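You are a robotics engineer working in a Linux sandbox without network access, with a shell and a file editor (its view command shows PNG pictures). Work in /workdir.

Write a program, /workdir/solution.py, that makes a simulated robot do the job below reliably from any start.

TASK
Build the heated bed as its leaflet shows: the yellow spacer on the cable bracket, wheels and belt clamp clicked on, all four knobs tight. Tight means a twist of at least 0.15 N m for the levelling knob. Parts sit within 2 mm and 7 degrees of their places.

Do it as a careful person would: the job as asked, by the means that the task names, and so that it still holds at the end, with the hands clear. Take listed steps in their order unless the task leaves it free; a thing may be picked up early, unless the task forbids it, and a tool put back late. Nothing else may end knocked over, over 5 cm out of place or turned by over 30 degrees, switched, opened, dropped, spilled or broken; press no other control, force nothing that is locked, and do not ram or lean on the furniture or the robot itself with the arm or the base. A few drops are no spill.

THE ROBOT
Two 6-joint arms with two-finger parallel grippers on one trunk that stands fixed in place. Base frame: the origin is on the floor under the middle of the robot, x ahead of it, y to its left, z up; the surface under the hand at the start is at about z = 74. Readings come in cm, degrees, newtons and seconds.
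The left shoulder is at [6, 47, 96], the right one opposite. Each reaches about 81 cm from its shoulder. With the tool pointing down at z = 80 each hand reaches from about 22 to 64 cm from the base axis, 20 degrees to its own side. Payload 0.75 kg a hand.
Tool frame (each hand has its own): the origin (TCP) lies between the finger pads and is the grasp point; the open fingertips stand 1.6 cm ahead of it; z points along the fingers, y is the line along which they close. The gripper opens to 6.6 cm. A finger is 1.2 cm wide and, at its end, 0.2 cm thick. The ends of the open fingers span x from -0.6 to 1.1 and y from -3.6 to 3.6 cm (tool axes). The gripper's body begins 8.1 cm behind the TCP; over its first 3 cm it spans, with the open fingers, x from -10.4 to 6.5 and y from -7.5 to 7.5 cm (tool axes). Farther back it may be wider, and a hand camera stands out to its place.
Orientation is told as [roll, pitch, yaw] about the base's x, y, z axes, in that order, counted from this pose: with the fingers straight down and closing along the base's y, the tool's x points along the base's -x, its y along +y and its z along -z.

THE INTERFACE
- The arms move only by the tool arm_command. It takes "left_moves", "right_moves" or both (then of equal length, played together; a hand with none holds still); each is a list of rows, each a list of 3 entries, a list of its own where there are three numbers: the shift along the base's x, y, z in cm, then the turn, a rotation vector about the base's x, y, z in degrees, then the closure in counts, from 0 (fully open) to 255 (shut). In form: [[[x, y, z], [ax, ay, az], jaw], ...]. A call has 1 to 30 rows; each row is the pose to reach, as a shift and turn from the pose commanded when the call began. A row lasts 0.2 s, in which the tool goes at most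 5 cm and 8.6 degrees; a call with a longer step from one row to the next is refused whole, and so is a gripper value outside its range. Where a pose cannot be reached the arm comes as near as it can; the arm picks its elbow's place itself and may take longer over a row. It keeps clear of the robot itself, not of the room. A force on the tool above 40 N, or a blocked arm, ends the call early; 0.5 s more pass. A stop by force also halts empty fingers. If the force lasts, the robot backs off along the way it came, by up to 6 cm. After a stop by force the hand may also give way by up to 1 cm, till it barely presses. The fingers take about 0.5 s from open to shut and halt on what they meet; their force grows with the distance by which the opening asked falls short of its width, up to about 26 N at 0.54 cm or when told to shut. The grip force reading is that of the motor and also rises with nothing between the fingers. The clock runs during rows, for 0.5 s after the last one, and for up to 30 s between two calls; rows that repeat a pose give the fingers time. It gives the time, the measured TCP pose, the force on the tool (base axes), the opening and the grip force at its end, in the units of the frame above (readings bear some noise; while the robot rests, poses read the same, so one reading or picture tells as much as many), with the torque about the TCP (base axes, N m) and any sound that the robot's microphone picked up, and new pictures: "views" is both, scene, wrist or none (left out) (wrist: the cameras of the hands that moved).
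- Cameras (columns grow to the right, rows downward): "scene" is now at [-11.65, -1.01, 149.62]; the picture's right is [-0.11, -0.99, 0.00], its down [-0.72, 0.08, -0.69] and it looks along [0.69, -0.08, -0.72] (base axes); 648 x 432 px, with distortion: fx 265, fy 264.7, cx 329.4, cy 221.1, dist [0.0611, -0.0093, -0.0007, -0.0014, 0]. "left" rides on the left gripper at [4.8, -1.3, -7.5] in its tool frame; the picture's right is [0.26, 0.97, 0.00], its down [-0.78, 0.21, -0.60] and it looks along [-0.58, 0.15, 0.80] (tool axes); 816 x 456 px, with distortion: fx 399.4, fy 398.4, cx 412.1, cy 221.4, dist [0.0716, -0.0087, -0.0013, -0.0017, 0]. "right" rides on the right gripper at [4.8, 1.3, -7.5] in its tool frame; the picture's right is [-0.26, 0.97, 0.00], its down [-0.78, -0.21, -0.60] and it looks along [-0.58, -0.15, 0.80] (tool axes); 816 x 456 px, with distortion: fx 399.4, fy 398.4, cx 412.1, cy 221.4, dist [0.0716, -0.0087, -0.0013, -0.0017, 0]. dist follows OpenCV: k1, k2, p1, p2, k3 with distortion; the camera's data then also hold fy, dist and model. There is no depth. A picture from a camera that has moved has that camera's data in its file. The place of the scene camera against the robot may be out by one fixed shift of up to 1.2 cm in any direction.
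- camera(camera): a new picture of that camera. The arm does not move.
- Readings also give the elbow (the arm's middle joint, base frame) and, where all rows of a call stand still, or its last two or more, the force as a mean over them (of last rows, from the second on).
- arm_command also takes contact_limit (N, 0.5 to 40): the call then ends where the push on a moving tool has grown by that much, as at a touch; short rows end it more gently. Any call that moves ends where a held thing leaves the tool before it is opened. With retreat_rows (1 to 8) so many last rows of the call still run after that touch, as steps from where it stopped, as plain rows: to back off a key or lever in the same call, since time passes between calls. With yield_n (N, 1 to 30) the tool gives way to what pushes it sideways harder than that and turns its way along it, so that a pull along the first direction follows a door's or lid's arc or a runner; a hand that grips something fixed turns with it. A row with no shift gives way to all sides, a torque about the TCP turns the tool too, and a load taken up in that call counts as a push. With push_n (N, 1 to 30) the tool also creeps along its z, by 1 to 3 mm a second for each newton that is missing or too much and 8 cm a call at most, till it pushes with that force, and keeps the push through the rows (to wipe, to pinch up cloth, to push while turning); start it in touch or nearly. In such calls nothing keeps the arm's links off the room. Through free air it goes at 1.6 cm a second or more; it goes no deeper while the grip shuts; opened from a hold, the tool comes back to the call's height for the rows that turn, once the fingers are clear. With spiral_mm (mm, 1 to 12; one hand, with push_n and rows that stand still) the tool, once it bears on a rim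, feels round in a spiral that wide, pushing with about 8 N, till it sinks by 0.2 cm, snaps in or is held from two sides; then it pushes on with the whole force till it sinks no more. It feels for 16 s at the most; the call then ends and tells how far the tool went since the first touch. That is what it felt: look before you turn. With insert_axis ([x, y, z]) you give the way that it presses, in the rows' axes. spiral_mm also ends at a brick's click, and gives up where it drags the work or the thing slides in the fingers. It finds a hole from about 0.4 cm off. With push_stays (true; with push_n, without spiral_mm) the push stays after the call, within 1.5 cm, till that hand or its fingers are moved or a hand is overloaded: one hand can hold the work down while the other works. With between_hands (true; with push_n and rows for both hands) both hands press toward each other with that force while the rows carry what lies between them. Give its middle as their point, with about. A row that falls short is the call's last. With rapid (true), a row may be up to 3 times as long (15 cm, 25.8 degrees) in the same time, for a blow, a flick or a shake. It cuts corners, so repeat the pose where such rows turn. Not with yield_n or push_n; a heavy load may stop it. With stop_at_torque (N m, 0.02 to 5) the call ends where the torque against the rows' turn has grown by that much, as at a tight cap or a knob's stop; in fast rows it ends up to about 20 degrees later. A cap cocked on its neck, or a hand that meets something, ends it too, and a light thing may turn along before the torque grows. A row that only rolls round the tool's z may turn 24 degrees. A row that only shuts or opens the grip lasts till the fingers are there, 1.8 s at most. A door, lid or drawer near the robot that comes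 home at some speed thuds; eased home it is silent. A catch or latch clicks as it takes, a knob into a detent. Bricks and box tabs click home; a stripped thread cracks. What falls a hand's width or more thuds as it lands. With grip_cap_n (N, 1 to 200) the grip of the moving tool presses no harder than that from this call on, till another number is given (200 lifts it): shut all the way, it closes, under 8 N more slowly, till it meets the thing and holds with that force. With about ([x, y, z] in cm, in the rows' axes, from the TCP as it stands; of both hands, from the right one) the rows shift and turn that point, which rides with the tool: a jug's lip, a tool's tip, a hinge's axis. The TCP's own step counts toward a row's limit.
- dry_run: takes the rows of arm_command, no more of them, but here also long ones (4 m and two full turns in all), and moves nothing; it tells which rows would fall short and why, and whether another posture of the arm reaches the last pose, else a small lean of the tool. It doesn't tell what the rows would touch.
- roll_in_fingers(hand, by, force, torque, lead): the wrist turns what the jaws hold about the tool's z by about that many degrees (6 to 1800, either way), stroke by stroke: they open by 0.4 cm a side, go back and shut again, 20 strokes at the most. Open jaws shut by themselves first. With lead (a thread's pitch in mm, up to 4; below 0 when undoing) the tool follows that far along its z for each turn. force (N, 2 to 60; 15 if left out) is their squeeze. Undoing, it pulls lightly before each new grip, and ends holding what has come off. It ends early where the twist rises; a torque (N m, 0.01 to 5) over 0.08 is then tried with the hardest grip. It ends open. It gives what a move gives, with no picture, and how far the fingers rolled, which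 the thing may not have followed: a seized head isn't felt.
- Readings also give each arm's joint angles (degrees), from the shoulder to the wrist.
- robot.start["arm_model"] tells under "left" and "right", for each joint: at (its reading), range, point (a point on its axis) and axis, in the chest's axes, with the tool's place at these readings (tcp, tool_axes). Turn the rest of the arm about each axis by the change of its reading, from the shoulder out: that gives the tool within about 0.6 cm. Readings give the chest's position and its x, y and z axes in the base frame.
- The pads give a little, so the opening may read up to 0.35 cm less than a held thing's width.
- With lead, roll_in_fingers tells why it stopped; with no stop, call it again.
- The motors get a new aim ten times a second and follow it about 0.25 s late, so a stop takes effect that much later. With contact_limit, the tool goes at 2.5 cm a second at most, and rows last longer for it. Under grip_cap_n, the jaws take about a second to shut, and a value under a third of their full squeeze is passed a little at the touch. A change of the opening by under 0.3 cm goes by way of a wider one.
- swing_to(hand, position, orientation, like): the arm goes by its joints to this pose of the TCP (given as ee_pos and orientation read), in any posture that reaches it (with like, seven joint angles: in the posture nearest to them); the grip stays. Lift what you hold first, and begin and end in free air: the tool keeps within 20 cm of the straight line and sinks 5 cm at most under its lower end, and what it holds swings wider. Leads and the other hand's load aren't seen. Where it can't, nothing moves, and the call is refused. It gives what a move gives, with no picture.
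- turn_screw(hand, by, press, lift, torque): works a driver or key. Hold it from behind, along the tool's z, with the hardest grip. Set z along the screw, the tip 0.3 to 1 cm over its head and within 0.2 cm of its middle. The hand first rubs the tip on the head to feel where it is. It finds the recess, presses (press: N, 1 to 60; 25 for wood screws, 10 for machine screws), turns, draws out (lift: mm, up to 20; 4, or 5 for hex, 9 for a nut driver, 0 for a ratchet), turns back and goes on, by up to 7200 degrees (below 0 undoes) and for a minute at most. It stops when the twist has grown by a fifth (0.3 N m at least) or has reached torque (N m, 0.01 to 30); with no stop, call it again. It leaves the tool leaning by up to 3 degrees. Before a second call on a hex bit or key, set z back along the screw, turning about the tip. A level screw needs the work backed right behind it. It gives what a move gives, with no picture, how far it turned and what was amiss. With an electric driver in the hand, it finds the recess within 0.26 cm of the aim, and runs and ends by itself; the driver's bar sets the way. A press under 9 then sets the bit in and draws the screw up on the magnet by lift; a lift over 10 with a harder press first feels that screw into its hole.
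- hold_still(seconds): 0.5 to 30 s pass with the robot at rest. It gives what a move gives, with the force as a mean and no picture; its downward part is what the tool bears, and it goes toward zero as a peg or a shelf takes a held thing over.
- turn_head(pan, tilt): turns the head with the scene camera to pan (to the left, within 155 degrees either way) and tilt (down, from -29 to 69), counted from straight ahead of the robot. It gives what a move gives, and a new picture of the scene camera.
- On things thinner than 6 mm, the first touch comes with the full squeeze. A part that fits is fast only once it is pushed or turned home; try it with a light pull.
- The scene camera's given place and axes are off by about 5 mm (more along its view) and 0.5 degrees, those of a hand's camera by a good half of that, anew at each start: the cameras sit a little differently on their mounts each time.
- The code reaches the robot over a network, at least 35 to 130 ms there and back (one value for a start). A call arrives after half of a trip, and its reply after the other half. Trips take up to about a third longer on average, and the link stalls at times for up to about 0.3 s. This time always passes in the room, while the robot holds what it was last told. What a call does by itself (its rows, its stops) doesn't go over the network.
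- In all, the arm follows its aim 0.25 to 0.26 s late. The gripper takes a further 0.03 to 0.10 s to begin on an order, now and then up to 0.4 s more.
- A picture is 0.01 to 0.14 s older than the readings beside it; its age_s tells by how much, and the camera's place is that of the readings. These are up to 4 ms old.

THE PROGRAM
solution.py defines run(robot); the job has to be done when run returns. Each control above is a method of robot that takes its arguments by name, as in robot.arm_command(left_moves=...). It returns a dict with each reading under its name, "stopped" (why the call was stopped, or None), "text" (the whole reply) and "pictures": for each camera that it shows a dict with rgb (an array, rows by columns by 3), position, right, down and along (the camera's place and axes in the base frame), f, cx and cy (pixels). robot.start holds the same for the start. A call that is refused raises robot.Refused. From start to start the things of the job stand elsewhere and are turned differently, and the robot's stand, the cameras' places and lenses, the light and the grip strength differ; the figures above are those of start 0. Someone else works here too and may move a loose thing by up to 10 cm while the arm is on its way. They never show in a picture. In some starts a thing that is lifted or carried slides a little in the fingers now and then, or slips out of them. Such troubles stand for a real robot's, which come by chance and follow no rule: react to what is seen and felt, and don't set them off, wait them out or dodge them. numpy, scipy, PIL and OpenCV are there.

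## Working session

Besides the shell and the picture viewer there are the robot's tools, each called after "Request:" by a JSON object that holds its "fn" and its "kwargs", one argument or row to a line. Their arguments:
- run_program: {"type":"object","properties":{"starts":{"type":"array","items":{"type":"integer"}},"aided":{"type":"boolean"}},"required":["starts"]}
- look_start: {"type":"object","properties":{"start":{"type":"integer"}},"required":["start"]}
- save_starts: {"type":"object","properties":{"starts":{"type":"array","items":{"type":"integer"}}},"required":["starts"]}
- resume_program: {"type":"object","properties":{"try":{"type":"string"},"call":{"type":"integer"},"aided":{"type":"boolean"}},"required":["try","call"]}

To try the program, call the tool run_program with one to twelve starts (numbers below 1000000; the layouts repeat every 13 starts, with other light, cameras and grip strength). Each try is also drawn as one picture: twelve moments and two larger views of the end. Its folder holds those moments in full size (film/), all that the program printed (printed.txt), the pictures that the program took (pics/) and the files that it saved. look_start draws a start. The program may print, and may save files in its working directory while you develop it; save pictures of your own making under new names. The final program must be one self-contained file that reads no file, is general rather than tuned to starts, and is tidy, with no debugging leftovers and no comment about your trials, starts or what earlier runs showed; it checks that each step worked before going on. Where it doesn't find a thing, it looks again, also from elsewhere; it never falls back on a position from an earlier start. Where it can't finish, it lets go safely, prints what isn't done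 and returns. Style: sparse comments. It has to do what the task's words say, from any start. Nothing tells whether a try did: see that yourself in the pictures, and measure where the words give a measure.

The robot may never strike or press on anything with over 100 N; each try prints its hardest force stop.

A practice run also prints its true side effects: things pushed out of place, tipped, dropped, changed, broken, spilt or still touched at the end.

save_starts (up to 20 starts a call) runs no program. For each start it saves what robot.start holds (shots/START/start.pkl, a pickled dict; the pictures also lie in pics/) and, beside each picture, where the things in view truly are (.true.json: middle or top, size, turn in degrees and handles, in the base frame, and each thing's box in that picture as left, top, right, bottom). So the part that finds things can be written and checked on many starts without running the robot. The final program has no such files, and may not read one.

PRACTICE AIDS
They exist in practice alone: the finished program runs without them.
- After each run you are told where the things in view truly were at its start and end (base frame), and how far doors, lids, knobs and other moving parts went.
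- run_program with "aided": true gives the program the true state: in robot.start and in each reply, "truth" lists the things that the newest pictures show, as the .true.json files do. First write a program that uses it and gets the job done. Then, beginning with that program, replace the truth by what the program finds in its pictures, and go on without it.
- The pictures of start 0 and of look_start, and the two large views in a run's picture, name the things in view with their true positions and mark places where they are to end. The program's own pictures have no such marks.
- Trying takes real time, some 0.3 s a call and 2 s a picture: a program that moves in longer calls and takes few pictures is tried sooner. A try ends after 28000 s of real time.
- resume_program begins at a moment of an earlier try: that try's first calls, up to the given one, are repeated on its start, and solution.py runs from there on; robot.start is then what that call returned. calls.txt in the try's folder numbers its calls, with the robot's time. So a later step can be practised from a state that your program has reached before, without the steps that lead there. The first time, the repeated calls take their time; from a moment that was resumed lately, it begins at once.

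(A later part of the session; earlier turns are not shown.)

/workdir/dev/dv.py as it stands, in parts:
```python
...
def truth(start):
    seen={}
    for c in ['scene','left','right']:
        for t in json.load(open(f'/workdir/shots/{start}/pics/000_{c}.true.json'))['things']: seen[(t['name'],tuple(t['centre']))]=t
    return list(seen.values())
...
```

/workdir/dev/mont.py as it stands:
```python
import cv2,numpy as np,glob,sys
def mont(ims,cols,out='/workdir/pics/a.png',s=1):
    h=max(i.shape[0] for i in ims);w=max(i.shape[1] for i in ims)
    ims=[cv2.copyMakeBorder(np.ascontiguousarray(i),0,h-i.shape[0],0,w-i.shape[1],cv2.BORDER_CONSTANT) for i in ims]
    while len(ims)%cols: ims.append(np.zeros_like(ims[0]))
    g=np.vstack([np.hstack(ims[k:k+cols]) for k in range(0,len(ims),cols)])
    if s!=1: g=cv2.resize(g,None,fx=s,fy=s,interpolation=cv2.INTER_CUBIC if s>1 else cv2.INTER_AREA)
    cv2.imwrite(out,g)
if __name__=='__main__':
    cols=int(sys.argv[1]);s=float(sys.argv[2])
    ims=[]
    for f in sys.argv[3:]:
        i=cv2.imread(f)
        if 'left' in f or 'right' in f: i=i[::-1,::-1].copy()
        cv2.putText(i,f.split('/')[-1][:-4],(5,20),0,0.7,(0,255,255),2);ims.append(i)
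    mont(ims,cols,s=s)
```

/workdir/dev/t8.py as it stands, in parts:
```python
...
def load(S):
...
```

```bash
cd /workdir && cat src/s8_job.py
```

```text
# ---------------------------------------------------------------- looking

class Surveyor:
    """Knows where the things are."""

    POSTURES = ((0, 0, 32), (0, -18, 24), (0, 20, 22), (-75, 0, 28), (-150, 15, 24), (75, 0, 28), (150, 15, 24),
                (110, 5, 30), (35, -10, 28), (-35, 10, 26), (-110, 5, 30))
    TOURS = ((0, [(26, 4), (58, 6), (62, 24), (46, 30), (29, 27)]),
             (0, [(28, 38), (46, 40), (62, 36), (56, 16), (42, 10), (28, 14)]),
             (70, [(26, 8), (28, 30), (44, 32), (62, 28), (60, 8), (44, 8)]))

    def __init__(self, robot):
        self.link = Link(robot)
        self.arms = Arm(self.link, "left"), Arm(self.link, "right")
        self.steps = leaflet_steps()
        self.seats = [seat for step in self.steps for seat in step]
        self.bed = self.chart = self.active = self.head = None
        self.loose, self.lost = [], True

    def things(self, *left_out):
        waiting = [seat.part for seat in self.seats if seat.part and not seat.fast]
        return [thing for thing in [self.bed, *self.loose, *waiting] if thing not in left_out]

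    def screens(self, thing):
        return [(other.shape, other.T, 0.1) for other in self.things(thing)
                if self.bed in (other, thing) or norm(other.middle - thing.middle) < other.kind.radius + 9]

    def room(self, *left_out):
        return Room(np.maximum(relief(self.things(*left_out)), self.chart.heights))

    def nearer(self, point):
        return self.arms[int(point[1] < 0)]

    def park(self, arm):
        T = arm.posed(np.array([27.0, -52.0 * arm.side, 96.0]))
        if norm((arm.tool - T)[:3, 3]) > 5:
            arm.travel(T)

    def use(self, arm):
        if self.active not in (None, arm):
            self.park(self.active)
        self.active = arm

    def overview(self):
        for arm in sorted(self.arms, key=lambda arm: arm is not self.active):
            self.park(arm)
        self.active = None
        return View(self.link.call("turn_head", pan=0, tilt=50)["pictures"]["scene"], self.head)

    def view_from(self, arm, point, distance=32, roll=0, lean=-20):
        T = arm.viewing(point, distance, roll, lean)
        if T is None or T[2, 3] < CRUISE or Room(self.chart.heights).space(apply(T, gripper_points(0, OPEN))) < 3:
            return None
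        self.use(arm)
        arm.travel(T)
        return arm.look()

    # ------------------------------------------------------------ following things

    def refit(self, view, thing, radius, angle, tilt=0.4, rise=0.1):
        """The thing's pose in the view, given that it is within about the radius and the angle of where it was."""
        others, T = self.screens(thing), thing.T
        distance = norm(view.eye - T[:3, 3]) if thing.kind else view.eye[2] - T[2, 3]
        blur = float(np.clip(round(radius * 40 / distance), 1.5, 4))
        middle = pose(thing.kind.middle if thing.kind else (0, 0, 0))
        step = min(8.0, 3 * blur * distance / 400 / np.radians(norm(np.vstack(thing.shape.corners), axis=1).max()))
        turns = sorted(np.arange(-int(angle / step), int(angle / step) + 1) * step, key=abs)
        starts = [T @ middle @ flat(0, 0, 0, a) @ inv(middle) for a in turns]
        prior = belief([radius, radius, rise], [tilt, tilt, max(angle, 0.3)])
        return search(view, thing.shape, starts, grid(radius, max(radius / 20, 0.04)), blur, prior, None, others)

    def track_bed(self, view, radius, angle):
        """The bed's pose as this view has it, with the view's own small errors."""
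        for radius, angle in ((radius, angle), (2.5, 8)):
            found = self.refit(view, self.bed, radius, angle, tilt=0.25)
            say('  bed', difference(found.T, self.bed.T), round(found.match, 2), found.count)
            if found.match >= 0.4 and found.count >= 15:
                self.bed.T = flat(*found.T[:2, 3], TABLE, yaw_of(found.T))
                return found.T
        raise Trouble("the plate is not where it was seen")

    def track(self, view, thing, radius, angle):
        tilted = thing.kind is CARRIAGE
        angle = min(angle, thing.kind.period / 2)
        found = self.refit(view, thing, radius, angle, tilt=3 if tilted else 0.5, rise=0.5 if tilted else 0.02)
        say('  track', thing.kind.name, difference(found.T, thing.T), round(found.match, 2), found.count)
        if found.match < 0.5 or found.count < 25:
            raise Trouble(f"the {thing.kind.name} is not where it was seen")
        yaw = yaw_of(found.T if thing.kind.period else thing.T)
        thing.T = found.T if tilted else flat(*found.T[:2, 3], thing.T[2, 3], yaw)

    def track_load(self, arm, view, radius):
        """Updates how the load sits in the fingers."""
        thing, axes = arm.load, arm.tool[:3, :3]
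        if not arm.holding:
            raise Trouble(f"the {thing.kind.name} has slipped out")
        view.screens = [(shape, T, -0.03) for shape, T, _ in view.screens]
        guess = arm.tool @ arm.held
        prior = belief([0.3, 0.15, 0.1], [2, 4, 5 if thing.kind is KNOB else 1.5], axes)
        lever = np.eye(6)
        lever[:3, 3:] = np.radians(np.cross(np.eye(3), guess[:3, :3] @ arm.pinch.point).T)
        found = search(view, thing.shape, [guess], grid(radius, 0.04, axes.T[:2]), 1.5, lever.T @ prior @ lever, guess)
        view.screens = [(shape, T, arm.doubt) for shape, T, _ in view.screens]
        say('  load', difference(inv(arm.tool) @ found.T, arm.held), round(found.match, 2), found.count)
        if found.match >= 0.4:
            arm.held, thing.T = inv(arm.tool) @ found.T, found.T

    # ------------------------------------------------------------ finding things

    def calibrate(self):
        """Finds the plate, and learns the errors of both arms from how their cameras see it."""
        scene = self.overview()
        found = plate_in_scene(scene)
        T = by_connector(scene, found.T) if found.count else None
        if T is None:
            raise Trouble("the plate was not found")
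        self.bed, sights = Thing(None, flat(*T[:2, 3], TABLE, yaw_of(T)), PLATE), []
        self.chart = Chart(scene, self.bed)
        for arm in self.arms:
            count, arm.doubt = 0, 0.5
            for roll, lean, distance in self.POSTURES:
                view = self.view_from(arm, self.bed.T[:3, 3], distance, roll, lean) if count < 7 else None
                if view is None:
                    continue
                found = fit_plate(view, arm.tool, self.bed.T, (9, 4, 3, 2)[min(count, 3)])
                if found.match >= 0.42:
                    sights.append(sight_of(arm, view, found))
                    self.bed.T, errors = solve_calibration(self.arms, sights, self.bed.T)
                    count += 1
                say(' calib', arm.name, roll, lean, round(found.match, 2), found.count)
            say(' calibration', count, arm.calibration, errors.round(1) if count else '')
            if count < 5 or np.sum(errors > 5) > 1:
                raise Trouble(f"the {self.active.name} hand's views of the plate disagree")
            arm.doubt = 0.12
        found = fit(scene, PLATE, self.bed.T, belief([3, 3, 0.01], [0.01, 0.01, 3]), spans=(6, 5, 4, 4))
        self.head = self.bed.T @ inv(found.T) @ scene.camera

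    def find_bed(self):
        scene = self.overview()
        found = plate_in_scene(scene)
        if not found.count:
            raise Trouble("the plate was not found")
        before = self.bed.T
        T = flat(*found.T[:2, 3], TABLE, yaw_of(before) + wrap(yaw_of(found.T) - yaw_of(before), 90))
        if norm(difference(T, before) / [1, 1, 1, 3, 3, 3]) > 1.5:
            turned = by_connector(scene, T)
            self.bed.T = T if turned is None else turned
        self.chart = Chart(scene, self.bed)
        arm = next(arm for arm in (self.nearer(T[:3, 3]), *self.arms) if not arm.load)
        view = self.view_from(arm, self.bed.T[:3, 3], 28)
        if view is None:
            raise Trouble("the plate is out of the hands' sight")
        self.track_bed(view, 1.5, 4)

    def find_carriage(self):
        for T in carriage_guesses(self.chart.view, self.chart.area & ~footprint(self.bed)):
            view = self.view_from(self.nearer(T[:3, 3]), T[:3, 3], 30)
            fits = [self.refit(view, Thing(CARRIAGE, T @ flat(0, 0, 0, yaw)), 2.5, 8, 6, 1) for yaw in (0, 90) if view]
            say(' carriage?', T[:3, 3], [(round(f.match, 2), f.count) for f in fits])
            for found in fits:
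                if found.match > 0.5 and found.count > 120:
                    self.loose.append(Thing(CARRIAGE, found.T))
                    return

    def sightings(self, view, kind):
        """The parts of this kind that the view shows on the table or on the bed, each with how well it matches."""
        floors = np.maximum(cv2.medianBlur(relief([self.bed]), 5), TABLE)
        for pixel, size in patches(view, kind):
            for z in TABLE + np.array([DECK + CARRIAGE_TOP, PLATE_TOP, 0]):
                middle = view.cast(pixel, z + kind.middle[2])
                if on_map(floors, middle) > z - 0.1 and (z < TABLE + 1 or self.steps[2][0].fast):
                    break
            thing = Thing(kind, pose(middle - kind.middle))
            expected = cv2.contourArea(cv2.convexHull(np.float32(view.project(apply(thing.T, kind.corners)))))
            if norm(middle - view.eye) < 55 and on_map(self.chart.area, middle) and 0.25 < size / expected < 2:
                found = self.refit(view, thing, 1.0, kind.period / 2)
                thing.T = flat(*found.T[:2, 3], z, yaw_of(found.T))
                share = colour_share(view, thing, self.screens(thing)) if kind.shape.colour else 1
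                if found.count >= 35 and found.match * min(1, share / 0.8) > 0.57:
                    yield found.match, thing

    def survey(self):
        """Finds all the loose parts anew, from more sides as long as some are missing."""
        first = self.nearer(np.mean([thing.middle for thing in self.loose], axis=0)) if self.loose else self.arms[0]
        self.loose, seen = [], []
        wanted = {kind: sum(seat.kind is kind and not seat.part for seat in self.seats) for kind in KINDS}
        if wanted.pop(CARRIAGE):
            self.find_carriage()
        self.chart.explain(self.things())

        def best(kind, least):
            chosen = []
            for match, thing in sorted(seen, key=lambda item: -item[0]):
                if thing.kind is kind and match > least and all(norm(thing.middle - c.middle) > 1.4 for c in chosen):
                    chosen.append(thing)
            return chosen[:wanted[kind]]

        stops = [(arm, (x, -y * arm.side, TABLE), roll) for roll, points in self.TOURS
                 for arm in sorted(self.arms, key=lambda arm: arm is not first) for x, y in points]
        for k, (arm, point, roll) in enumerate(stops):
            missing = [kind for kind in wanted if len(best(kind, 0.7 if k < 10 else 0.62)) < wanted[kind]]
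            view = self.view_from(arm, point, roll=roll) if missing else None
            for kind in missing if view else []:
                seen += self.sightings(view, kind)
        self.loose += [thing for kind in wanted for thing in best(kind, 0)]
        self.chart.explain(self.things())
        say('SURVEY', ' '.join(f'{t.kind.name[:3]}{t.middle[:2].round(1)}' for t in self.loose), 'missing', [k.name for k in missing])


# ---------------------------------------------------------------- handling

class Handler(Surveyor):
    """Takes things from place to place."""

    def rate(self, arm, tool, points, room, slack=0.0):
        """The cost of a tool pose, or None where it is out of reach or hits something."""
        if not (arm.reaches(tool, REACH - 0.3 + slack) and arm.reaches(shifted(tool, 6 * UP), REACH + 0.4 + slack)):
            return None
        points = apply(tool, points) + slack * UP
        space = room.space(points) if points[-600:, 2].min() > TABLE + 1 else 0
        q = arm.solve(tool)
        strain = max(0.0, stretch(arm.side, tool) - 57.5)
        return (3 - space) ** 2 * 5 + abs(q[5]) / 25 + abs(q[3]) / 10 + 2 * strain if space else None

    def grips(self, thing, leans, room, any_way=False):
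        """The possible ways to take the thing, cheapest first: with its first pinch and squarely, or in any way."""
        grips, pinches = [], thing.kind.pinches
        skews = (0, 12, -12, 24, -24) if any_way and len(pinches) > 1 else (0,)
        for pinch, skew in itertools.product(pinches if any_way else pinches[:1], skews):
            points = gripper_points(pinch.width, pinch.opening(skew))
            for arm, lean, facing in itertools.product(self.arms, leans, pinch.headings):
                grip = Grip(arm, thing, pinch, facing, lean, skew)
                cost = self.rate(arm, grip.tool, points, room)
                if cost is not None:
                    grip.cost += cost + 3 * pinches.index(pinch)
                    grips.append(grip)
        return sorted(grips, key=lambda grip: grip.cost)

    def ends(self, arm, pinch, hold, places, room, slack=0.0):
        """The first of the places, given as (cost, place), that suit this hold; the best comes first."""
        points = gripper_points(pinch.width, pinch.width + 1.1)
        rated = ((cost, self.rate(arm, place @ hold, points, room, slack), place) for cost, place in places
                 if stretch(arm.side, place @ hold) < REACH + 1)
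        fitting = itertools.islice(((a + b, place) for a, b, place in rated if b is not None), 80)
        return sorted(fitting, key=lambda item: item[0])

    def places_at(self, seat):
        return [(0, self.bed.T @ T) for T in seat.turns()]

    def cleared(self, arm, tool):
        if tool[0, 3] > 36:
            return True
        self.use(arm)
        return arm.allowed(tool)

    def direct(self, thing, seat, room):
        """The grips that bring the thing to the seat, cheapest first."""
        grips, ends = [], {}
        for grip in self.grips(thing, range(-seat.kind.lean, seat.kind.lean + 1, 5), room):
            key = (grip.arm, grip.lean) if seat.kind.period <= 30 else grip
            if key not in ends:
                ends[key] = self.ends(grip.arm, grip.pinch, grip.hold, self.places_at(seat), room)
            if ends[key]:
                grip.cost += ends[key][0][0]
                grips.append(grip)
        return sorted(grips, key=lambda grip: grip.cost)

    def free_places(self, thing, keep_out, bound_for=None):
        """Where the thing could be set down, best first, as (cost, place).

        Bound for one of some arms, given with a cost each, it has to come within its reach and may stand on the plate.
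        """
        heights, kind = relief(self.things(thing)), thing.kind
        floors = [(0.0, 0, self.chart.bare * (heights == 0))]
        if kind is CARRIAGE:
            floors.append((REST_TOP, 6, self.chart.low * (heights == 0)))
        elif bound_for:
            plate = grown(footprint(self.bed), 1.0 * (kind is KNOB))
            floors.append((PLATE_TOP, 15 if kind is WHEEL else 3, plate * (heights < TABLE + PLATE_TOP + 0.01)))
        middle = kind.middle * [1, 1, 0]
        outline = map_points(0)[footprint(Thing(kind, pose((40, 0, 1) - middle))) > 0] - (40, 0, 0)
        outline, places = outline[np.linspace(0, len(outline) - 1, 150).astype(int)], []
        for level, extra, floor in floors:
            depth, every = depth_in(floor * (keep_out == 0)), 3 if level == PLATE_TOP else 6
            spots = map_points(TABLE + level)[::every, ::every][depth[::every, ::every] > 1.2]
            reach = [(norm((spots - shoulder(arm.side))[:, :2], axis=1), cost)
                     for arm, cost in (bound_for or dict.fromkeys(self.arms, 0)).items()]
            costs = np.min([cost + np.maximum(far - 54, 0) + 1e3 * (far > 58.5) for far, cost in reach], axis=0)
            costs += extra + np.maximum(30 - spots[:, 0], 0) + 0.15 * norm(spots - thing.middle, axis=1)
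            usable = (costs < 1e3) & (spots[:, 0] > 25.5)
            spots, costs = spots[usable], costs[usable]
            for yaw in range(0, 360, 30 if kind is KNOB else 15):
                clear = on_map(depth, spots[:, None] + outline @ rot_z(yaw).T).min(axis=1)
                rated = costs + 4 * np.maximum(3 - clear, 0)
                places += [(rated[k], spots[k], yaw) for k in np.flatnonzero(clear > 0.7)]
        places.sort(key=lambda item: item[0])
        return [(cost, flat(*spot, yaw) @ pose(-middle)) for cost, spot, yaw in places[:8000]]

    def move_aside(self, things, keep_out=0, seat=None):
        """Takes one of the things to a free place, from which it can get to the seat if one is given.

        Returns whether there was a way.
        """
        plans, bound_for = [], None
        if seat:
            there = Thing(seat.kind, self.bed.T @ seat.T)
            bound_for = {grip.arm: grip.cost for grip in self.direct(there, seat, self.room())[::-1]}
        for thing in things:
            room, places, tried = self.room(thing), self.free_places(thing, keep_out, bound_for), []
            for grip in self.grips(thing, range(0, 1 if thing.kind is CARRIAGE else 46, 5), room, any_way=True)[:150]:
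                key = grip.arm, grip.pinch, grip.lean
                if key not in tried and len(tried) < 6 and self.cleared(grip.arm, grip.tool):
                    tried.append(key)
                    ends = self.ends(grip.arm, grip.pinch, grip.hold, places, room)
                    plans += [(grip.cost + cost, grip, place, room) for cost, place in ends[:40:2]]
        checked = []
        for cost, grip, place, room in sorted(plans, key=lambda plan: plan[0])[:60]:
            onward = [onward.cost for onward in self.direct(Thing(seat.kind, place), seat, room)] if seat else [0]
            if onward and self.cleared(grip.arm, place @ grip.hold):
                checked.append((cost + onward[0], grip, place))
            if len(checked) == (6 if seat else 1):
                break
        if checked:
            cost, grip, place = min(checked, key=lambda plan: plan[0])
            say('ASIDE', grip.thing.kind.name, grip.arm.name, 'lean', grip.lean, 'skew', grip.skew, 'w', grip.pinch.width, grip.thing.middle, '->', place[:3, 3], round(cost), 't', self.link.reply['t'])
            self.pick(grip)
            self.put(grip.arm, place, grip.skew)
        return bool(checked)

    def set_down(self, arm):
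        thing = arm.load
        for _, place in self.ends(arm, arm.pinch, inv(arm.held), self.free_places(thing, 0), self.room(thing)):
            if self.cleared(arm, place @ inv(arm.held)):
                return self.put(arm, place)
        raise Trouble(f"there is no room for the {thing.kind.name}")

    # ------------------------------------------------------------ taking and leaving

    @staticmethod
    def backed_off(tool, distance):
        back = tool @ pose((0, 0, -distance))
        return shifted(back, max(0.0, 0.9 * distance - (back - tool)[2, 3]) * UP)

    def close_on(self, grip):
        arm, pinch = grip.arm, grip.pinch
        arm.set_jaw(pinch.opening(grip.skew))
        tip = np.array([pinch.pad, 0, FINGERTIP])
        arm.settle(grip.tool, tip, [0.2, 0.2, 0.15, 2, 2, 2])
        arm.grip(0)
        say('  gripped', arm.width, 'tips', apply(arm.tool, tip) - apply(grip.thing.T, pinch.point))
        if not max(-0.45, -pinch.width / 2) < arm.width + 0.12 - pinch.width < 0.45 + abs(grip.skew) / 25:
            raise Trouble(f"the fingers missed the {grip.thing.kind.name}")

    def take(self, grip):
        arm, thing = grip.arm, grip.thing
        self.use(arm)
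        arm.set_jaw(OPEN)
        for distance, radius in ((9.0, 2.0), (4.5, 1.2))[thing.kind is not CARRIAGE:]:
            arm.travel(self.backed_off(grip.tool, distance))
            self.track(arm.look(), thing, radius, 15)
        self.close_on(grip)

    def pick(self, grip):
        arm, thing = grip.arm, grip.thing
        self.take(grip)
        arm.load, arm.held, arm.pinch = thing, inv(arm.tool) @ thing.T, grip.pinch
        arm.held[1, 3] -= apply(arm.held, grip.pinch.point)[1]
        arm.lift(3.0)

    def release(self, arm):
        """Lets go, and looks at the place from above."""
        kind, tool = arm.load.kind, arm.tool
        arm.load.T, arm.load = tool @ arm.held, None
        arm.grip(min(OPEN, arm.width + 1.1))
        arm.lift(kind.height + 0.6)
        arm.set_jaw(OPEN)
        arm.move(self.backed_off(tool, 4.5))
        return arm.look()

    def put(self, arm, place, skew=0):
        thing, tool = arm.load, place @ inv(arm.held)
        arm.travel(shifted(tool, 3.5 * UP))
        self.track_load(arm, arm.look(), 0.5)
        tool = place @ inv(arm.held)
        arm.settle(shifted(tool, 0.35 * UP), arm.held[:3, 3], [0.3, 0.3, 0.15, 2, 2, 6], tries=3)
        self.lower(arm, place if place[2, 3] < TABLE + 1 else shifted(place, -REST_TOP * UP), 0.7, 0.15)
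        view = self.release(arm)
        thing.T = flat(*thing.T[:2, 3], place[2, 3], yaw_of(thing.T))
        if thing.kind is not CARRIAGE:
            self.track(view, thing, 1.2, 15 + abs(skew))

    @staticmethod
    def lower(arm, place, most, step):
        """Lets the load down, by the most at a time, till it has got to the place or bears lightly on something."""
        gap = (arm.tool @ arm.held - place)[2, 3]
        for _ in range(5):
            depth = min(max(gap, 0) + 0.3, most)
            arm.push(-depth * UP, step)
            before, gap = gap, (arm.tool @ arm.held - place)[2, 3]
            say('  lowered', difference(arm.tool @ arm.held, place), arm.read('force'))
            if gap < 0.1 or before - gap < 0.3 * depth:
                break

    def mate(self, arm, seat):
        """Brings the load over its peg and down until it has entered; returns its place."""
        thing, kind = arm.load, seat.kind
        ends = self.ends(arm, arm.pinch, inv(arm.held), self.places_at(seat), self.room(thing), 0.5)
        place = next((place for _, place in ends if self.cleared(arm, place @ inv(arm.held))), None)
        if place is None:
            raise Trouble(f"{seat.name} cannot be reached with this grip")
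        home = inv(self.bed.T) @ place

        def tool_at(bed, height):
            return shifted(bed @ home, height * UP) @ inv(arm.held)

        def watch(slide, radius, angle):
            view = arm.look()
            self.track_load(arm, view, slide)
            return self.track_bed(view, radius, angle)

        arm.travel(tool_at(self.bed.T, seat.entry + 3.5))
        bed = watch(0.5, 0.8, 3)
        tolerance = [0.07, 0.07, 0.2, 2.5, 2.5, {CARRIAGE: 0.3, BRACKET: 1.0, CLAMP: 1.5}.get(kind, 6.0)]
        trim = aimed = None
        for attempt, offset in enumerate([(0, 0), (0, 0), (0, 0), *circle((0, 0), 0.12, 5), *circle((0, 0), 0.22, 7)]):
            hover = shifted(tool_at(bed, seat.entry + 0.45), (*offset, 0))
            trim = None if trim is None else trim + arm.solve(aimed) - arm.solve(hover)
            trim, aimed = arm.settle(hover, arm.held[:3, 3], tolerance, trim=trim), hover
            if attempt:
                arm.land(hover, trim, 0, sink=1.05, rise=2.45)
                off = difference(arm.tool @ arm.held, bed @ home)
                say('  peck', attempt, off, arm.read('force'), 'IN' if off[2] < seat.entry - 0.3 else 'BLOCKED')
                if off[2] < seat.entry - 0.3:
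                    return bed @ home
                arm.land(hover, trim, 0)
            bed = watch(0.15, *((0.4, 1.5) if attempt else (0.15, 0.5)))
        raise Trouble(f"{seat.name} would not go on")
```

```bash
cd /workdir && cat src/s9_job.py dev/harness.py dev/w.py dev/mock.py dev/mk.sh dev/build.sh dev/ed.py
```

```text
# ---------------------------------------------------------------- the job

class Job(Handler):
    EASY_REACH, FULL_REACH = 57.5, 58.6
    STROKE_END, TIP_CLEARANCE = 135.0, 0.7

    # ------------------------------------------------------------ bringing the plate within reach

    def stretches(self, poses):
        """How far from a shoulder the work still to do lies, for plates at these rows of x, y and yaw."""
        needs = [(complex(*seat.T[:2, 3]), self.arms, 0) for seat in self.steps[-1] if not seat.fast]
        needs += [(0, [self.nearer(thing.middle)], 0.6) for thing in self.loose if thing.kind is CARRIAGE]
        middles, turns = poses[:, :2] @ [1, 1j], np.exp(1j * np.radians(poses[:, 2]))
        return np.array([np.min([abs(middles + point * turns - complex(*shoulder(arm.side)[:2])) for arm in arms], axis=0)
                         - allowance for point, arms, allowance in needs])

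    def bed_in_reach(self):
        return self.stretches(np.array([[*self.bed.T[:2, 3], yaw_of(self.bed.T)]])).max() < self.FULL_REACH

    def plan_pull(self):
        """The best pull on a screw, as (cost, grip, shift, the area swept, the parts in the way)."""
        shifts, pulls, plans = grid(10, 0.5)[:, :2], [], []
        for seat in self.steps[-1]:
            if not seat.part:
                ends = trailed(self.bed.T, seat.T[:2, 3], shifts)
                far = self.stretches(ends)
                cost = (np.maximum(far - self.EASY_REACH, 0) + 15 * np.maximum(far - self.FULL_REACH + 0.5, 0)).sum(axis=0)
                cost += 0.15 * norm(shifts, axis=1) + 0.05 * np.abs(ends[:, 2] - yaw_of(self.bed.T))
                pulls += [(cost[k] + max(0, 37 - ends[k, 0]), seat, shifts[k]) for k in np.argsort(cost)[:250]
                          if norm(shifts[k]) > 0.9]
        slab, room = Shape(), self.room(self.bed)
        slab.solid(PLATE.corners[0])
        allowed = grown(self.chart.maybe_bare, 0.4) | grown(footprint(self.bed), 0.6)
        parts = {thing: grown(footprint(thing), 0.6) for thing in self.loose}
        grips = {seat: self.grips(Thing(SCREW, self.bed.T @ flat(*seat.T[:2, 3], 0)), (0, 10, 20), room)
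                 for seat in self.steps[-1]}
        for cost, seat, shift in sorted(pulls, key=lambda pull: pull[0]):
            if plans and cost > min(plan[0] for plan in plans):
                break
            stages = trailed(self.bed.T, seat.T[:2, 3], np.outer([0.33, 0.66, 1], shift))
            swept = footprint(*[Thing(None, flat(x, y, TABLE, yaw), slab) for x, y, yaw in stages])
            grip = next((grip for grip in grips[seat]
                         if grip.arm.reaches(shifted(grip.tool, (*shift, 0)), REACH - 1)), None)
            if grip and np.sum(swept > allowed) < 20:
                in_way = [thing for thing, area in parts.items() if np.any(area & swept)]
                plans.append((cost + 0.1 * grip.cost + 2.5 * len(in_way), grip, shift, swept, in_way))
        if not plans:
            raise Trouble("the plate cannot be brought within reach")
        return min(plans, key=lambda plan: plan[0])

    def pull_bed(self):
        cost, grip, shift, swept, in_way = self.plan_pull()
        say('PULL', grip.arm.name, grip.lean, grip.thing.T[:2, 3], shift, round(cost, 1), [t.kind.name for t in in_way], 'bed', self.bed.T[:2, 3], round(yaw_of(self.bed.T), 1), 't', self.link.reply['t'])
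        if in_way:
            if not self.move_aside(in_way[:1], grown(swept, 3.0)) and not self.move_aside(in_way[:1], swept):
                raise Trouble(f"the {in_way[0].kind.name} is in the plate's way")
            self.lost = in_way[0].kind is CARRIAGE
            return
        arm, screw = grip.arm, inv(self.bed.T) @ grip.thing.T
        self.use(arm)
        arm.set_jaw(OPEN)
        arm.travel(self.backed_off(grip.tool, 6.0))
        self.track_bed(arm.look(), 0.8, 3)
        grip.thing.T = self.bed.T @ screw
        self.close_on(grip)
        start = arm.tool
        target = shifted(start, (*shift, 0))
        arm.move(target, step=0.7, free=False)
        for _ in range(2):
            short = (target - arm.tool)[:3, 3] * [1, 1, 0]
            say('  short', short, arm.read('force'))
            if 0.4 < norm(short) < 3:
                arm.push(short, 0.4)
        x, y, yaw = trailed(self.bed.T, screw[:2, 3], (arm.tool - start)[None, :2, 3])[0]
        self.bed.T = flat(x, y, TABLE, yaw)
        arm.move(arm.tool, free=False)
        arm.grip(OPEN)
        arm.lift(3.0)
        view = self.view_from(arm, self.bed.T[:3, 3], 26)
        self.track_bed(view or arm.look(), 2.5, 10)

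    # ------------------------------------------------------------ mounting

    def fasten(self, seat, view):
        """Checks in the view that the part sits in its place, and from then on counts it with the bed."""
        thing = seat.part
        yaw = yaw_of(inv(self.bed.T) @ thing.T)
        if seat.kind.period > 30:
            yaw -= wrap(yaw, seat.kind.period)
        thing.T = place = self.track_bed(view, 0.8, 3) @ seat.T @ flat(0, 0, 0, yaw)
        found = self.refit(view, thing, 0.3, 15 if seat.kind is KNOB else 3, 1, 0.3)
        off = difference(found.T, place)
        say(' SEAT', seat.name, off, round(found.match, 2), found.count, 't', self.link.reply['t'])
        if found.match < 0.4 or norm(off[:2]) > 0.25 or off[2] > 0.4:
            seat.part = None
            raise Trouble(f"{seat.name} does not sit in its place")
        seat.fast = True
        self.bed.shape = self.bed.shape.joined(thing.shape, seat.T @ flat(0, 0, 0, yaw + off[5]))

    def click(self, arm, seat, place, snaps):
        """Presses the load until it snaps home."""
        touch = joints(arm.side, arm.aim)
        for force in (5, 10, 15):
            if self.link.snaps == snaps:
                arm.press(touch, force)
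                say('  pressed', force, difference(arm.tool @ arm.held, place), self.link.snaps - snaps)
        gap = (arm.tool @ arm.held - place)[2, 3]
        arm.press(touch, 0)
        if self.link.snaps == snaps and gap > 0.05:
            raise Trouble(f"{seat.name} would not click")

    def mount(self, grip, seat):
        arm, thing = grip.arm, grip.thing
        say('MOUNT', seat.name, arm.name, 'lean', grip.lean, thing.middle, round(grip.cost), 't', self.link.reply['t'])
        self.pick(grip)
        snaps = self.link.snaps
        place = self.mate(arm, seat)
        if seat.kind is not KNOB:
            self.lower(arm, place, 2.0, 0.4)
        if seat.kind in (WHEEL, CLAMP):
            self.click(arm, seat, place, snaps)
        self.loose.remove(thing)
        seat.part, seat.turned = thing, 0.0
        if seat.kind is KNOB:
            arm.load = None
            self.tighten(arm, seat)
        else:
            self.fasten(seat, self.release(arm))

    # ------------------------------------------------------------ tightening

    def stroke(self, arm, seat, idle):
        """Turns the knob till the wrist is at its end or the knob is tight, which it tells.

        idle collects the twist that the wrist reads while the knob runs free.
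        """
        def twist():
            return abs(arm.read("wrist_torque")[2]) - np.median(idle)

        while (left := self.STROKE_END - arm.side * arm.motors()[5]) > 5:
            step, most = (20, 270) if seat.turned < 1300 else (10, 90) if seat.turned < 1800 else (3, 36)
            before = arm.motors()[5]
            stopped = arm.roll(min(left, most), step, stop_at_torque=0.09)
            seat.turned += arm.side * (arm.motors()[5] - before)
            say('  turned', round(seat.turned), stopped, 'Tz', arm.read('wrist_torque')[2], 'tips', apply(arm.tool, (0, 0, FINGERTIP)) - (self.bed.T @ seat.T)[:3, 3], arm.width)
            if not stopped and twist() < 0.11:
                idle.append(abs(arm.read("wrist_torque")[2]))
                continue
            for _ in range(8):
                arm.roll(1.5, 1.5)
                say('   twist', round(twist(), 2))
                if twist() > 0.24:
                    break
            if twist() > 0.14:
                arm.roll(-2, 2)
                return True
        return False

    def tighten(self, arm, seat):
        """Screws down the knob that the fingers hold, stroke by stroke."""
        idle, trim = [0.12], np.zeros(6)
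        while seat.turned < 4000:
            tight = self.stroke(arm, seat, idle)
            arm.grip(OPEN)
            if tight:
                arm.lift(3.5)
                return self.fasten(seat, arm.look())
            axis = (self.bed.T @ seat.T)[:3, 3] + (self.TIP_CLEARANCE + FINGERTIP) * UP
            q = arm.solve(arm.posed(axis))
            q[5] = arm.motors()[5]
            arm.send([q - arm.sag(q) + trim])
            arm.roll(-self.STROKE_END - arm.side * q[5], 23)
            trim[:5] -= 0.6 * np.clip(arm.motors() - q, -0.6, 0.6)[:5]
            if seat.turned > 1500:
                seat.part.T = self.bed.T @ seat.T
                self.track_bed(arm.look(), 0.6, 4)
            arm.grip(0)
            if abs(arm.width + 0.12 - arm.pinch.width) > 0.45:
                raise Trouble(f"the fingers missed {seat.name}")
        seat.part = None
        raise Trouble(f"{seat.name} does not take to its thread")

    def resume_tightening(self, seat):
        knob = seat.part
        knob.T = self.bed.T @ shifted(seat.T, 0.2 * UP)
        grip = next((grip for grip in self.grips(knob, [0], self.room(knob)) if self.cleared(grip.arm, grip.tool)), None)
        if grip is None:
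            raise Trouble(f"{seat.name} cannot be reached")
        seat.part = None
        self.take(grip)
        seat.part, grip.arm.pinch = knob, grip.pinch
        self.tighten(grip.arm, seat)

    # ------------------------------------------------------------ the order of work

    def uncover(self, covered):
        carriage = [thing for thing in self.loose if thing.kind is CARRIAGE]
        if not self.move_aside(carriage, grown(footprint(*covered), 3.0) if covered else footprint(*carriage)):
            raise Trouble("the carriage may lie on a part, and there is no room for it")
        self.lost = True

    def clear_round(self, things):
        for thing in things:
            near = [other for other in self.loose if other is not thing
                    and norm(other.middle - thing.middle) < other.kind.radius + 8]
            if self.move_aside(near, grown(footprint(thing), 8.0)):
                return True
        return False

    def fill(self, seat):
        """Mounts a part in the seat, or makes one move that has to come before that."""
        things = [thing for thing in self.loose if thing.kind is seat.kind]
        carriage = footprint(*[thing for thing in self.loose if thing.kind is CARRIAGE and seat.kind is not CARRIAGE])
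        free = [thing for thing in things if not np.any(footprint(thing) & carriage)]
        grips = [grip for thing in free for grip in self.direct(thing, seat, self.room(thing))]
        for grip in sorted(grips, key=lambda grip: grip.cost)[:40]:
            if self.cleared(grip.arm, grip.tool):
                return self.mount(grip, seat)
        if not free and carriage.any():
            return self.uncover(things)
        if not (self.move_aside(free, seat=seat) or self.clear_round(free)):
            raise Trouble(f"the {seat.kind.name} cannot be taken" if free else f"no {seat.kind.name} was found")

    def advance(self):
        """Does the next thing that the leaflet asks for; of a step's seats, the farthest comes first."""
        seats = next([seat for seat in step if not seat.fast] for step in self.steps if not all(s.fast for s in step))
        begun = [seat for seat in seats if seat.part]
        if begun:
            self.resume_tightening(begun[0])
        elif not self.bed_in_reach():
            self.pull_bed()
        else:
            self.fill(max(seats, key=lambda seat: min(norm((self.bed.T @ seat.T)[:3, 3] - shoulder(s)) for s in (1, -1))))

    def free_hand(self, arm):
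        """Gets the hand up and away from the work; it keeps what it holds firmly."""
        if not arm.holding:
            arm.load = None
            arm.grip(min(OPEN, arm.width + 1.5))
        if arm.tool[2, 3] < CRUISE:
            arm.lift(CRUISE - arm.tool[2, 3])
        if not arm.load:
            arm.set_jaw(OPEN)

    def take_stock(self):
        if self.active:
            self.free_hand(self.active)
        if self.head is None:
            self.calibrate()
            self.chart = Chart(self.overview(), self.bed)
        else:
            self.find_bed()
        for arm in self.arms:
            if arm.load:
                self.chart.explain(self.things(arm.load))
                self.use(arm)
                self.set_down(arm)
                self.chart = Chart(self.overview(), self.bed)
        for seat in self.seats:
            if not seat.fast and seat.kind is not KNOB:
                seat.part = None
        self.survey()

    def build(self):
        troubles = 0
        for _ in range(90):
            if all(seat.fast for seat in self.seats) or troubles > 12:
                break
            try:
                if self.lost:
                    self.take_stock()
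                    self.lost = False
                self.advance()
            except Trouble as trouble:
                print(f"Trouble: {trouble}")
                say('TROUBLE', trouble, 't', self.link.reply['t'])
                self.lost, troubles = True, troubles + 1

    def finish(self):
        """Puts down what a hand still holds and takes both hands away."""
        for arm in sorted(self.arms, key=lambda arm: arm is not self.active):
            try:
                self.free_hand(arm)
                if arm.load:
                    self.set_down(arm)
                self.park(arm)
            except Trouble as trouble:
                print(f"Trouble: {trouble}")


def run(robot):
    job = Job(robot)
    try:
        job.build()
    finally:
        job.finish()
    missing = [seat.name for seat in job.seats if not seat.fast]
    print("Not done: " + ", ".join(missing) if missing else "The bed is built.")


# ---- dev harness
_run=run
import pickle,time,json
np.set_printoptions(suppress=True,precision=2,linewidth=200)
LOG=[]
def say(*a): print(f'[{len(LOG)}]',*a,file=open('out.txt','a'))
class Logged:
    def __init__(s,robot): s.r=robot;s.start=robot.start;s.Refused=robot.Refused
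    def __getattr__(s,name):
        def f(**kw):
            r=getattr(s.r,name)(**kw)
            LOG.append(dict(name=name,kw=kw,r={k:v for k,v in r.items() if k!='pictures'},pics={c:{k:v for k,v in p.items() if k!='rgb'} for c,p in r.get('pictures',{}).items()}))
            if r.get('stopped'): say('STOPPED',name,str(r['stopped'])[:110])
            for c,p in r.get('pictures',{}).items(): cv2.imwrite(f'p{len(LOG)-1:03d}_{c}.png',p['rgb'][:,:,::-1])
            return r
        return f
_look=Arm.look
def _look2(self):
    v=_look(self);LOG[-1].update(camera=v.camera,tool=self.tool,calibration=self.calibration.copy(),mount=self.mount);return v
Arm.look=_look2
def save(): pickle.dump(LOG,open('log.pkl','wb'))
def extra(reply):
    return ' | '.join(l for l in reply['text'].split('\n') if not l.startswith(('left_','right_','chest','head pan','t:','left joints','right joints')))
def truth_of(link,name): return [t for t in link.reply.get('truth',[]) if name in t['name']]
def state(arm,tag,T=None):
    say(tag,'t',arm.link.reply['t'],'tool',arm.tool[:3,3],'' if T is None else f'err {difference(arm.tool,T)}','F',arm.read('force'),'T',arm.read('wrist_torque'),'w',arm.width,extra(arm.link.reply))
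def run(robot):
    try: main(Logged(robot))
    finally: save()
_search=search
def search(view,shape,starts,shifts,blur,prior,mean=None,others=()):
    f=_search(view,shape,starts,shifts,blur,prior,mean,others)
    if hasattr(view,'n'): LOG[view.n].setdefault('fits',[]).append((f.T,f.match,f.count)+tuple(a.astype(np.float32) for a in edges_in(view,shape,f.T,others)[2:4]))
    return f
def _look3(self):
    v=_look2(self);v.n=len(LOG)-1;return v
Arm.look=_look3
def main(robot): _run(robot)
from dv import *
exec(open('h2.py').read())
OUT=[]
def say(*a): pass
class Mock(Job):
    def cleared(s,arm,tool): return True
    def pick(s,g): g.arm.load,g.arm.held,g.arm.pinch=g.thing,inv(g.hold),g.pinch;s.g=g
    def put(s,arm,place,skew=0):
        t=arm.load;OUT.append(f'aside {t.kind.name[:4]} {arm.name[0]}{s.g.lean}/{skew}/{t.kind.pinches.index(s.g.pinch)} {t.middle[:2].round()}->{place[:3,3].round(1)}');t.T=place;arm.load=None;s.trail.append(copy.copy(t))
    def mount(s,g,seat):
        OUT.append(f'{seat.kind.name[:2]}:{g.arm.name[0]}{g.lean}c{g.cost:.0f}');s.loose.remove(g.thing);seat.part=g.thing;seat.fast=True;s.bed.shape=s.bed.shape.joined(g.thing.shape,seat.T)
    def pull_bed(s):
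        cost,g,shift,swept,in_way=s.plan_pull()
        if in_way:
            if not s.move_aside(in_way[:1],grown(swept,3.0)) and not s.move_aside(in_way[:1],swept): raise Trouble('in way')
            return
        x,y,yaw=trailed(s.bed.T,(inv(s.bed.T)@g.thing.T)[:2,3],shift[None])[0];OUT.append(f'pull {g.arm.name[0]}{g.lean} {shift} -> {x:.1f},{y:.1f},{yaw-yaw_of(s.bed.T):.0f}');s.bed.T=flat(x,y,74,yaw)
    def find_bed(s): pass
    def survey(s): pass
def make(S):
    class R: start=pickle.load(open(f'/workdir/shots/{S}/start.pkl','rb'))
    job=Mock(R());job.trail=[]
    P=pics_of(f'023_start{S}');v=View(picture(P[0]));f=plate_in_scene(v);p=[t for t in truth(S) if 'plate' in t['name']][0]
    job.bed=Thing(None,flat(*p['centre'][:2],74,p['yaw']),PLATE);f=fit(v,PLATE,f.T,belief([3,3,.01],[.01,.01,3]),job.bed.T@flat(0,0,0,yaw_of(f.T)-p['yaw']),spans=(6,5,4,4))
    v.camera=shifted(v.camera,job.bed.T[:3,3]-f.T[:3,3]);from_truth(job,truth(S),[0,0]);job.chart=Chart(v,job.bed);job.chart.explain(job.things());return job
if __name__=='__main__':
  for S in map(int,sys.argv[1:]):
    job=make(S);OUT.clear();t0=time.time()
    try:
        for k in range(34):
            if all(s.fast for s in job.seats): break
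            job.advance()
    except Trouble as e: OUT.append('TROUBLE '+str(e))
    print(S,f'{time.time()-t0:.0f}s',' | '.join(OUT),flush=True)
export OMP_NUM_THREADS=1 OPENBLAS_NUM_THREADS=1
(python3 mock.py 1 2 3 4 5 6 > /tmp/m1.txt 2>&1 &  python3 mock.py 7 8 9 10 11 12 > /tmp/m2.txt 2>&1; wait); cat /tmp/m1.txt /tmp/m2.txt | cut -c1-1100
#!/bin/bash
cd /workdir; cat src/s*.py dev/harness.py $(for f in "$@"; do echo dev/$f.py; done) > solution.py; python3 -m py_compile solution.py
def sub(f,a,b,all=False):
    import glob
    p=glob.glob(f'/workdir/src/{f}*.py')[0];s=open(p).read();assert a in s,(p,a);assert all or s.count(a)==1,('ambiguous',a);open(p,'w').write(s.replace(a,b))
def between(f,a,b,new):
    import glob
    p=glob.glob(f'/workdir/src/{f}*.py')[0];s=open(p).read();i=s.index(a);j=s.index(b,i) if b else len(s);open(p,'w').write(s[:i]+new+s[j:])
```

```bash
cd /workdir/dev && python3 -c "
import pickle
s=pickle.load(open('/workdir/shots/12/start.pkl','rb'))
m=s['arm_model']['left']
for k in m: print(k,m[k])
"; cat h2.py; cat t11.py
```

```text
at [55.36, 32.78, 0.0, 58.86, 0.07, 89.77, 54.97]
range [[-175.0, 175.0], [-104.0, 70.0], [0.0, 0.0], [2.0, 178.0], [-175.0, 175.0], [-105.0, 126.0], [-175.0, 175.0]]
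point [[6.0, 47.0, -4.8], [6.0, 47.0, 0.0], [6.0, 47.0, 0.0], [18.08, 29.52, 22.0], [29.45, 13.07, 21.42], [35.13, 4.85, 21.14], [34.97, 5.05, 10.67]]
axis [[0.0, 0.0, -1.0], [0.8227, 0.5685, 0.0], [0.0, 0.0, 0.0], [0.8227, 0.5685, 0.0], [-0.5683, 0.8224, 0.0286], [0.8227, 0.5685, -0.0012], [0.015, -0.0196, 0.9997]]
slides [False, False, False, False, False, False, False]
tcp [34.84, 5.24, 1.17]
tool_axes [[-0.9999, 0.0057, 0.0143], [0.006, 0.9998, 0.0195], [-0.0142, 0.0196, -0.9997]]
NAMES=dict(bracket=BRACKET,short=SHORT_SPACER,tall=TALL_SPACER,carriage=CARRIAGE,wheel=WHEEL,clamp=CLAMP,knob=KNOB)
def from_truth(job,truth,shift):
    for t in truth:
        for n,k in NAMES.items():
            if n in t['name'] and 'rest' not in t['name']:
                T=flat(*(np.array(t['centre'][:2])+shift),74,t['yaw'])@pose(-k.middle*[1,1,0])
                if k is CARRIAGE: T[2,3]=t['centre'][2]-1.05
                job.loose.append(Thing(k,T))
class Pk(pickle.Pickler):
    def persistent_id(s,o):
        if isinstance(o,Link): return 'link'
        if isinstance(o,Kind): return 'k%d'%KINDS.index(o)
        if isinstance(o,type) and globals().get(o.__name__) is o and o.__module__==Kind.__module__: return 'c'+o.__name__
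def checkpoint(job,tag=''):
    import copyreg
    n=BASE+len(LOG);Pk(open(f'ck{n}.pkl','wb')).dump(flatten(job));say('CHECK',n,tag,'t',job.link.reply['t'])
def flatten(o,memo=None):
    memo={} if memo is None else memo
    if isinstance(o,(Link,Kind)): return o
    if type(o).__module__==Kind.__module__ and hasattr(o,'__dict__'):
        if id(o) not in memo:
            memo[id(o)]=d={'__cls__':type(o).__name__};d.update({k:flatten(v,memo) for k,v in o.__dict__.items()})
        return memo[id(o)]
    if isinstance(o,(list,tuple)): return type(o)(flatten(v,memo) for v in o)
    if isinstance(o,dict): return {k:flatten(v,memo) for k,v in o.items()}
    return o
def inflate(o,memo):
    if isinstance(o,dict) and '__cls__' in o:
        if id(o) not in memo:
            c=globals()[o['__cls__']];memo[id(o)]=x=c.__new__(c);x.__dict__.update({k:inflate(v,memo) for k,v in o.items() if k!='__cls__'})
        return memo[id(o)]
    if isinstance(o,(list,tuple)): return type(o)(inflate(v,memo) for v in o)
    if isinstance(o,dict): return {k:inflate(v,memo) for k,v in o.items()}
    return o
BASE=0
def resume(robot,run,n):
    global BASE
    import glob
    BASE=n;link=Link(robot);u=pickle.Unpickler(open(glob.glob(f'/workdir/runs/{run}*')[0]+f'/ck{n}.pkl','rb'))
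    u.persistent_load=lambda p:link if p=='link' else KINDS[int(p[1:])]
    return inflate(u.load(),{})
from mock import *
ims=[]
for S in (3,4,12):
    job=make(S)
    try:
        for k in range(50): job.advance()
    except Trouble as e: pass
    c=job.chart;im=(sample(c.view.rgb,c.view.project(map_points(74.)))[...,::-1]*255).astype(np.uint8).copy()
    im[c.bare>0]=im[c.bare>0]*.6+np.array([0,100,0]);m=c.low>c.bare;im[m]=im[m]*.6+np.array([0,100,100]);m=c.heights>0;im[m]=im[m]*.6+np.array([0,0,100])
    h=relief(job.things());im[h>0]=np.clip((h[h>0]-73.5)*55,0,255)[:,None]*[1,.6,.3]
    im=im[::-1,::-1].copy()
    ims.append(im[30:370,30:590]);cv2.putText(ims[-1],str(S),(5,15),0,.5,(0,255,255))
    t=[t for t in job.loose if t.kind is (CARRIAGE if S<12 else BRACKET)][0];b=[t for t in job.loose if t.kind is BRACKET]
    print(S,len(job.grips(t,[0] if S<12 else range(0,46,5),job.room(t),True)),len(job.free_places(t,grown(footprint(*b),3.0))),len(job.free_places(t,0)),yaw_of(t.T))
    if S==12:
        for g in job.grips(t,range(0,61,5),Room(np.zeros(MAP_SIZE,np.float32)),True)[:5]: print(g.arm.name,g.lean,g.skew,g.pinch.width,g.cost)
sheet(ims,3)
```

```bash
cd /workdir/dev && python3 -c "
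from dv import *
for S in range(13):
    t=truth(S)
    for a in t:
        if any(n in a['name'] for n in ('bracket','clamp','plate','carriage')): print(S,a['name'][:14],np.round(a['centre'],1),round(a['yaw']),'dL %.1f dR %.1f'%(np.hypot(a['centre'][0]-6,a['centre'][1]-47),np.hypot(a['centre'][0]-6,a['centre'][1]+47))) if 'bracket' in a['name'] else 0
    print('   far:',[(a['name'][:8],round(min(np.hypot(a['centre'][0]-6,a['centre'][1]-47),np.hypot(a['centre'][0]-6,a['centre'][1]+47)),1)) for a in t if min(np.hypot(a['centre'][0]-6,a['centre'][1]-47),np.hypot(a['centre'][0]-6,a['centre'][1]+47))>63])
"; ls /workdir/shots
```

```text
0 cable bracket [53.1 14.9 74.7] -87 dL 57.0 dR 77.8
   far: [('short be', np.float64(63.7)), ('tall bed', np.float64(63.1)), ('levellin', np.float64(67.3))]
1 cable bracket [59.4 18.6 74.7] -22 dL 60.5 dR 84.6
   far: [('short be', np.float64(63.9)), ('tall bed', np.float64(64.7))]
2 cable bracket [60.1 13.2 74.7] -170 dL 63.8 dR 80.9
   far: [('cable br', np.float64(63.8)), ('tall bed', np.float64(64.4)), ('rail whe', np.float64(65.7)), ('belt cla', np.float64(68.4)), ('levellin', np.float64(69.2))]
3 cable bracket [54.  30.9 74.7] 91 dL 50.6 dR 91.5
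   far: [('tall bed', np.float64(72.7)), ('rail whe', np.float64(66.6)), ('rail whe', np.float64(63.5))]
4 cable bracket [57.8 25.9 74.7] -100 dL 55.9 dR 89.4
   far: [('tall bed', np.float64(69.4)), ('levellin', np.float64(63.9))]
5 cable bracket [62.  22.4 74.7] 107 dL 61.2 dR 89.2
   far: [('short be', np.float64(64.5)), ('tall bed', np.float64(66.7)), ('rail whe', np.float64(69.1)), ('levellin', np.float64(66.1))]
6 cable bracket [60.2 23.2 74.7] -141 dL 59.2 dR 88.7
   far: [('belt cla', np.float64(64.6)), ('levellin', np.float64(66.1))]
7 cable bracket [62.4  6.7 74.7] -19 dL 69.3 dR 77.9
   far: [('cable br', np.float64(69.3)), ('tall bed', np.float64(69.5)), ('rail whe', np.float64(68.6))]
8 cable bracket [64.5 30.7 74.7] -28 dL 60.7 dR 97.3
   far: [('rail whe', np.float64(71.5)), ('rail whe', np.float64(66.2))]
9 cable bracket [57.9 15.4 74.7] 124 dL 60.8 dR 81.2
   far: [('rail whe', np.float64(66.5))]
10 cable bracket [62.3  4.3 74.7] -165 dL 70.7 dR 76.2
   far: [('cable br', np.float64(70.7)), ('tall bed', np.float64(66.4)), ('belt cla', np.float64(65.4)), ('levellin', np.float64(63.3))]
11 cable bracket [57.5 16.9 74.7] 57 dL 59.7 dR 82.1
   far: [('tall bed', np.float64(67.7)), ('rail whe', np.float64(63.4))]
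12 cable bracket [64.2  5.3 74.7] -167 dL 71.6 dR 78.2
   far: [('cable br', np.float64(71.6)), ('rail whe', np.float64(66.2)), ('rail whe', np.float64(66.9)), ('rail whe', np.float64(65.7))]
0
1
10
11
12
2
3
4
5
6
7
8
9
```

```bash
cd /workdir/dev && timeout 500 python3 t11.py
```

```text
3 2 0 6 119.99999999999999
4 2 0 0 96.00000000000001
12 0 4403 4403 -167.0
wrote /workdir/pics/a.png (340, 1680, 3)
```

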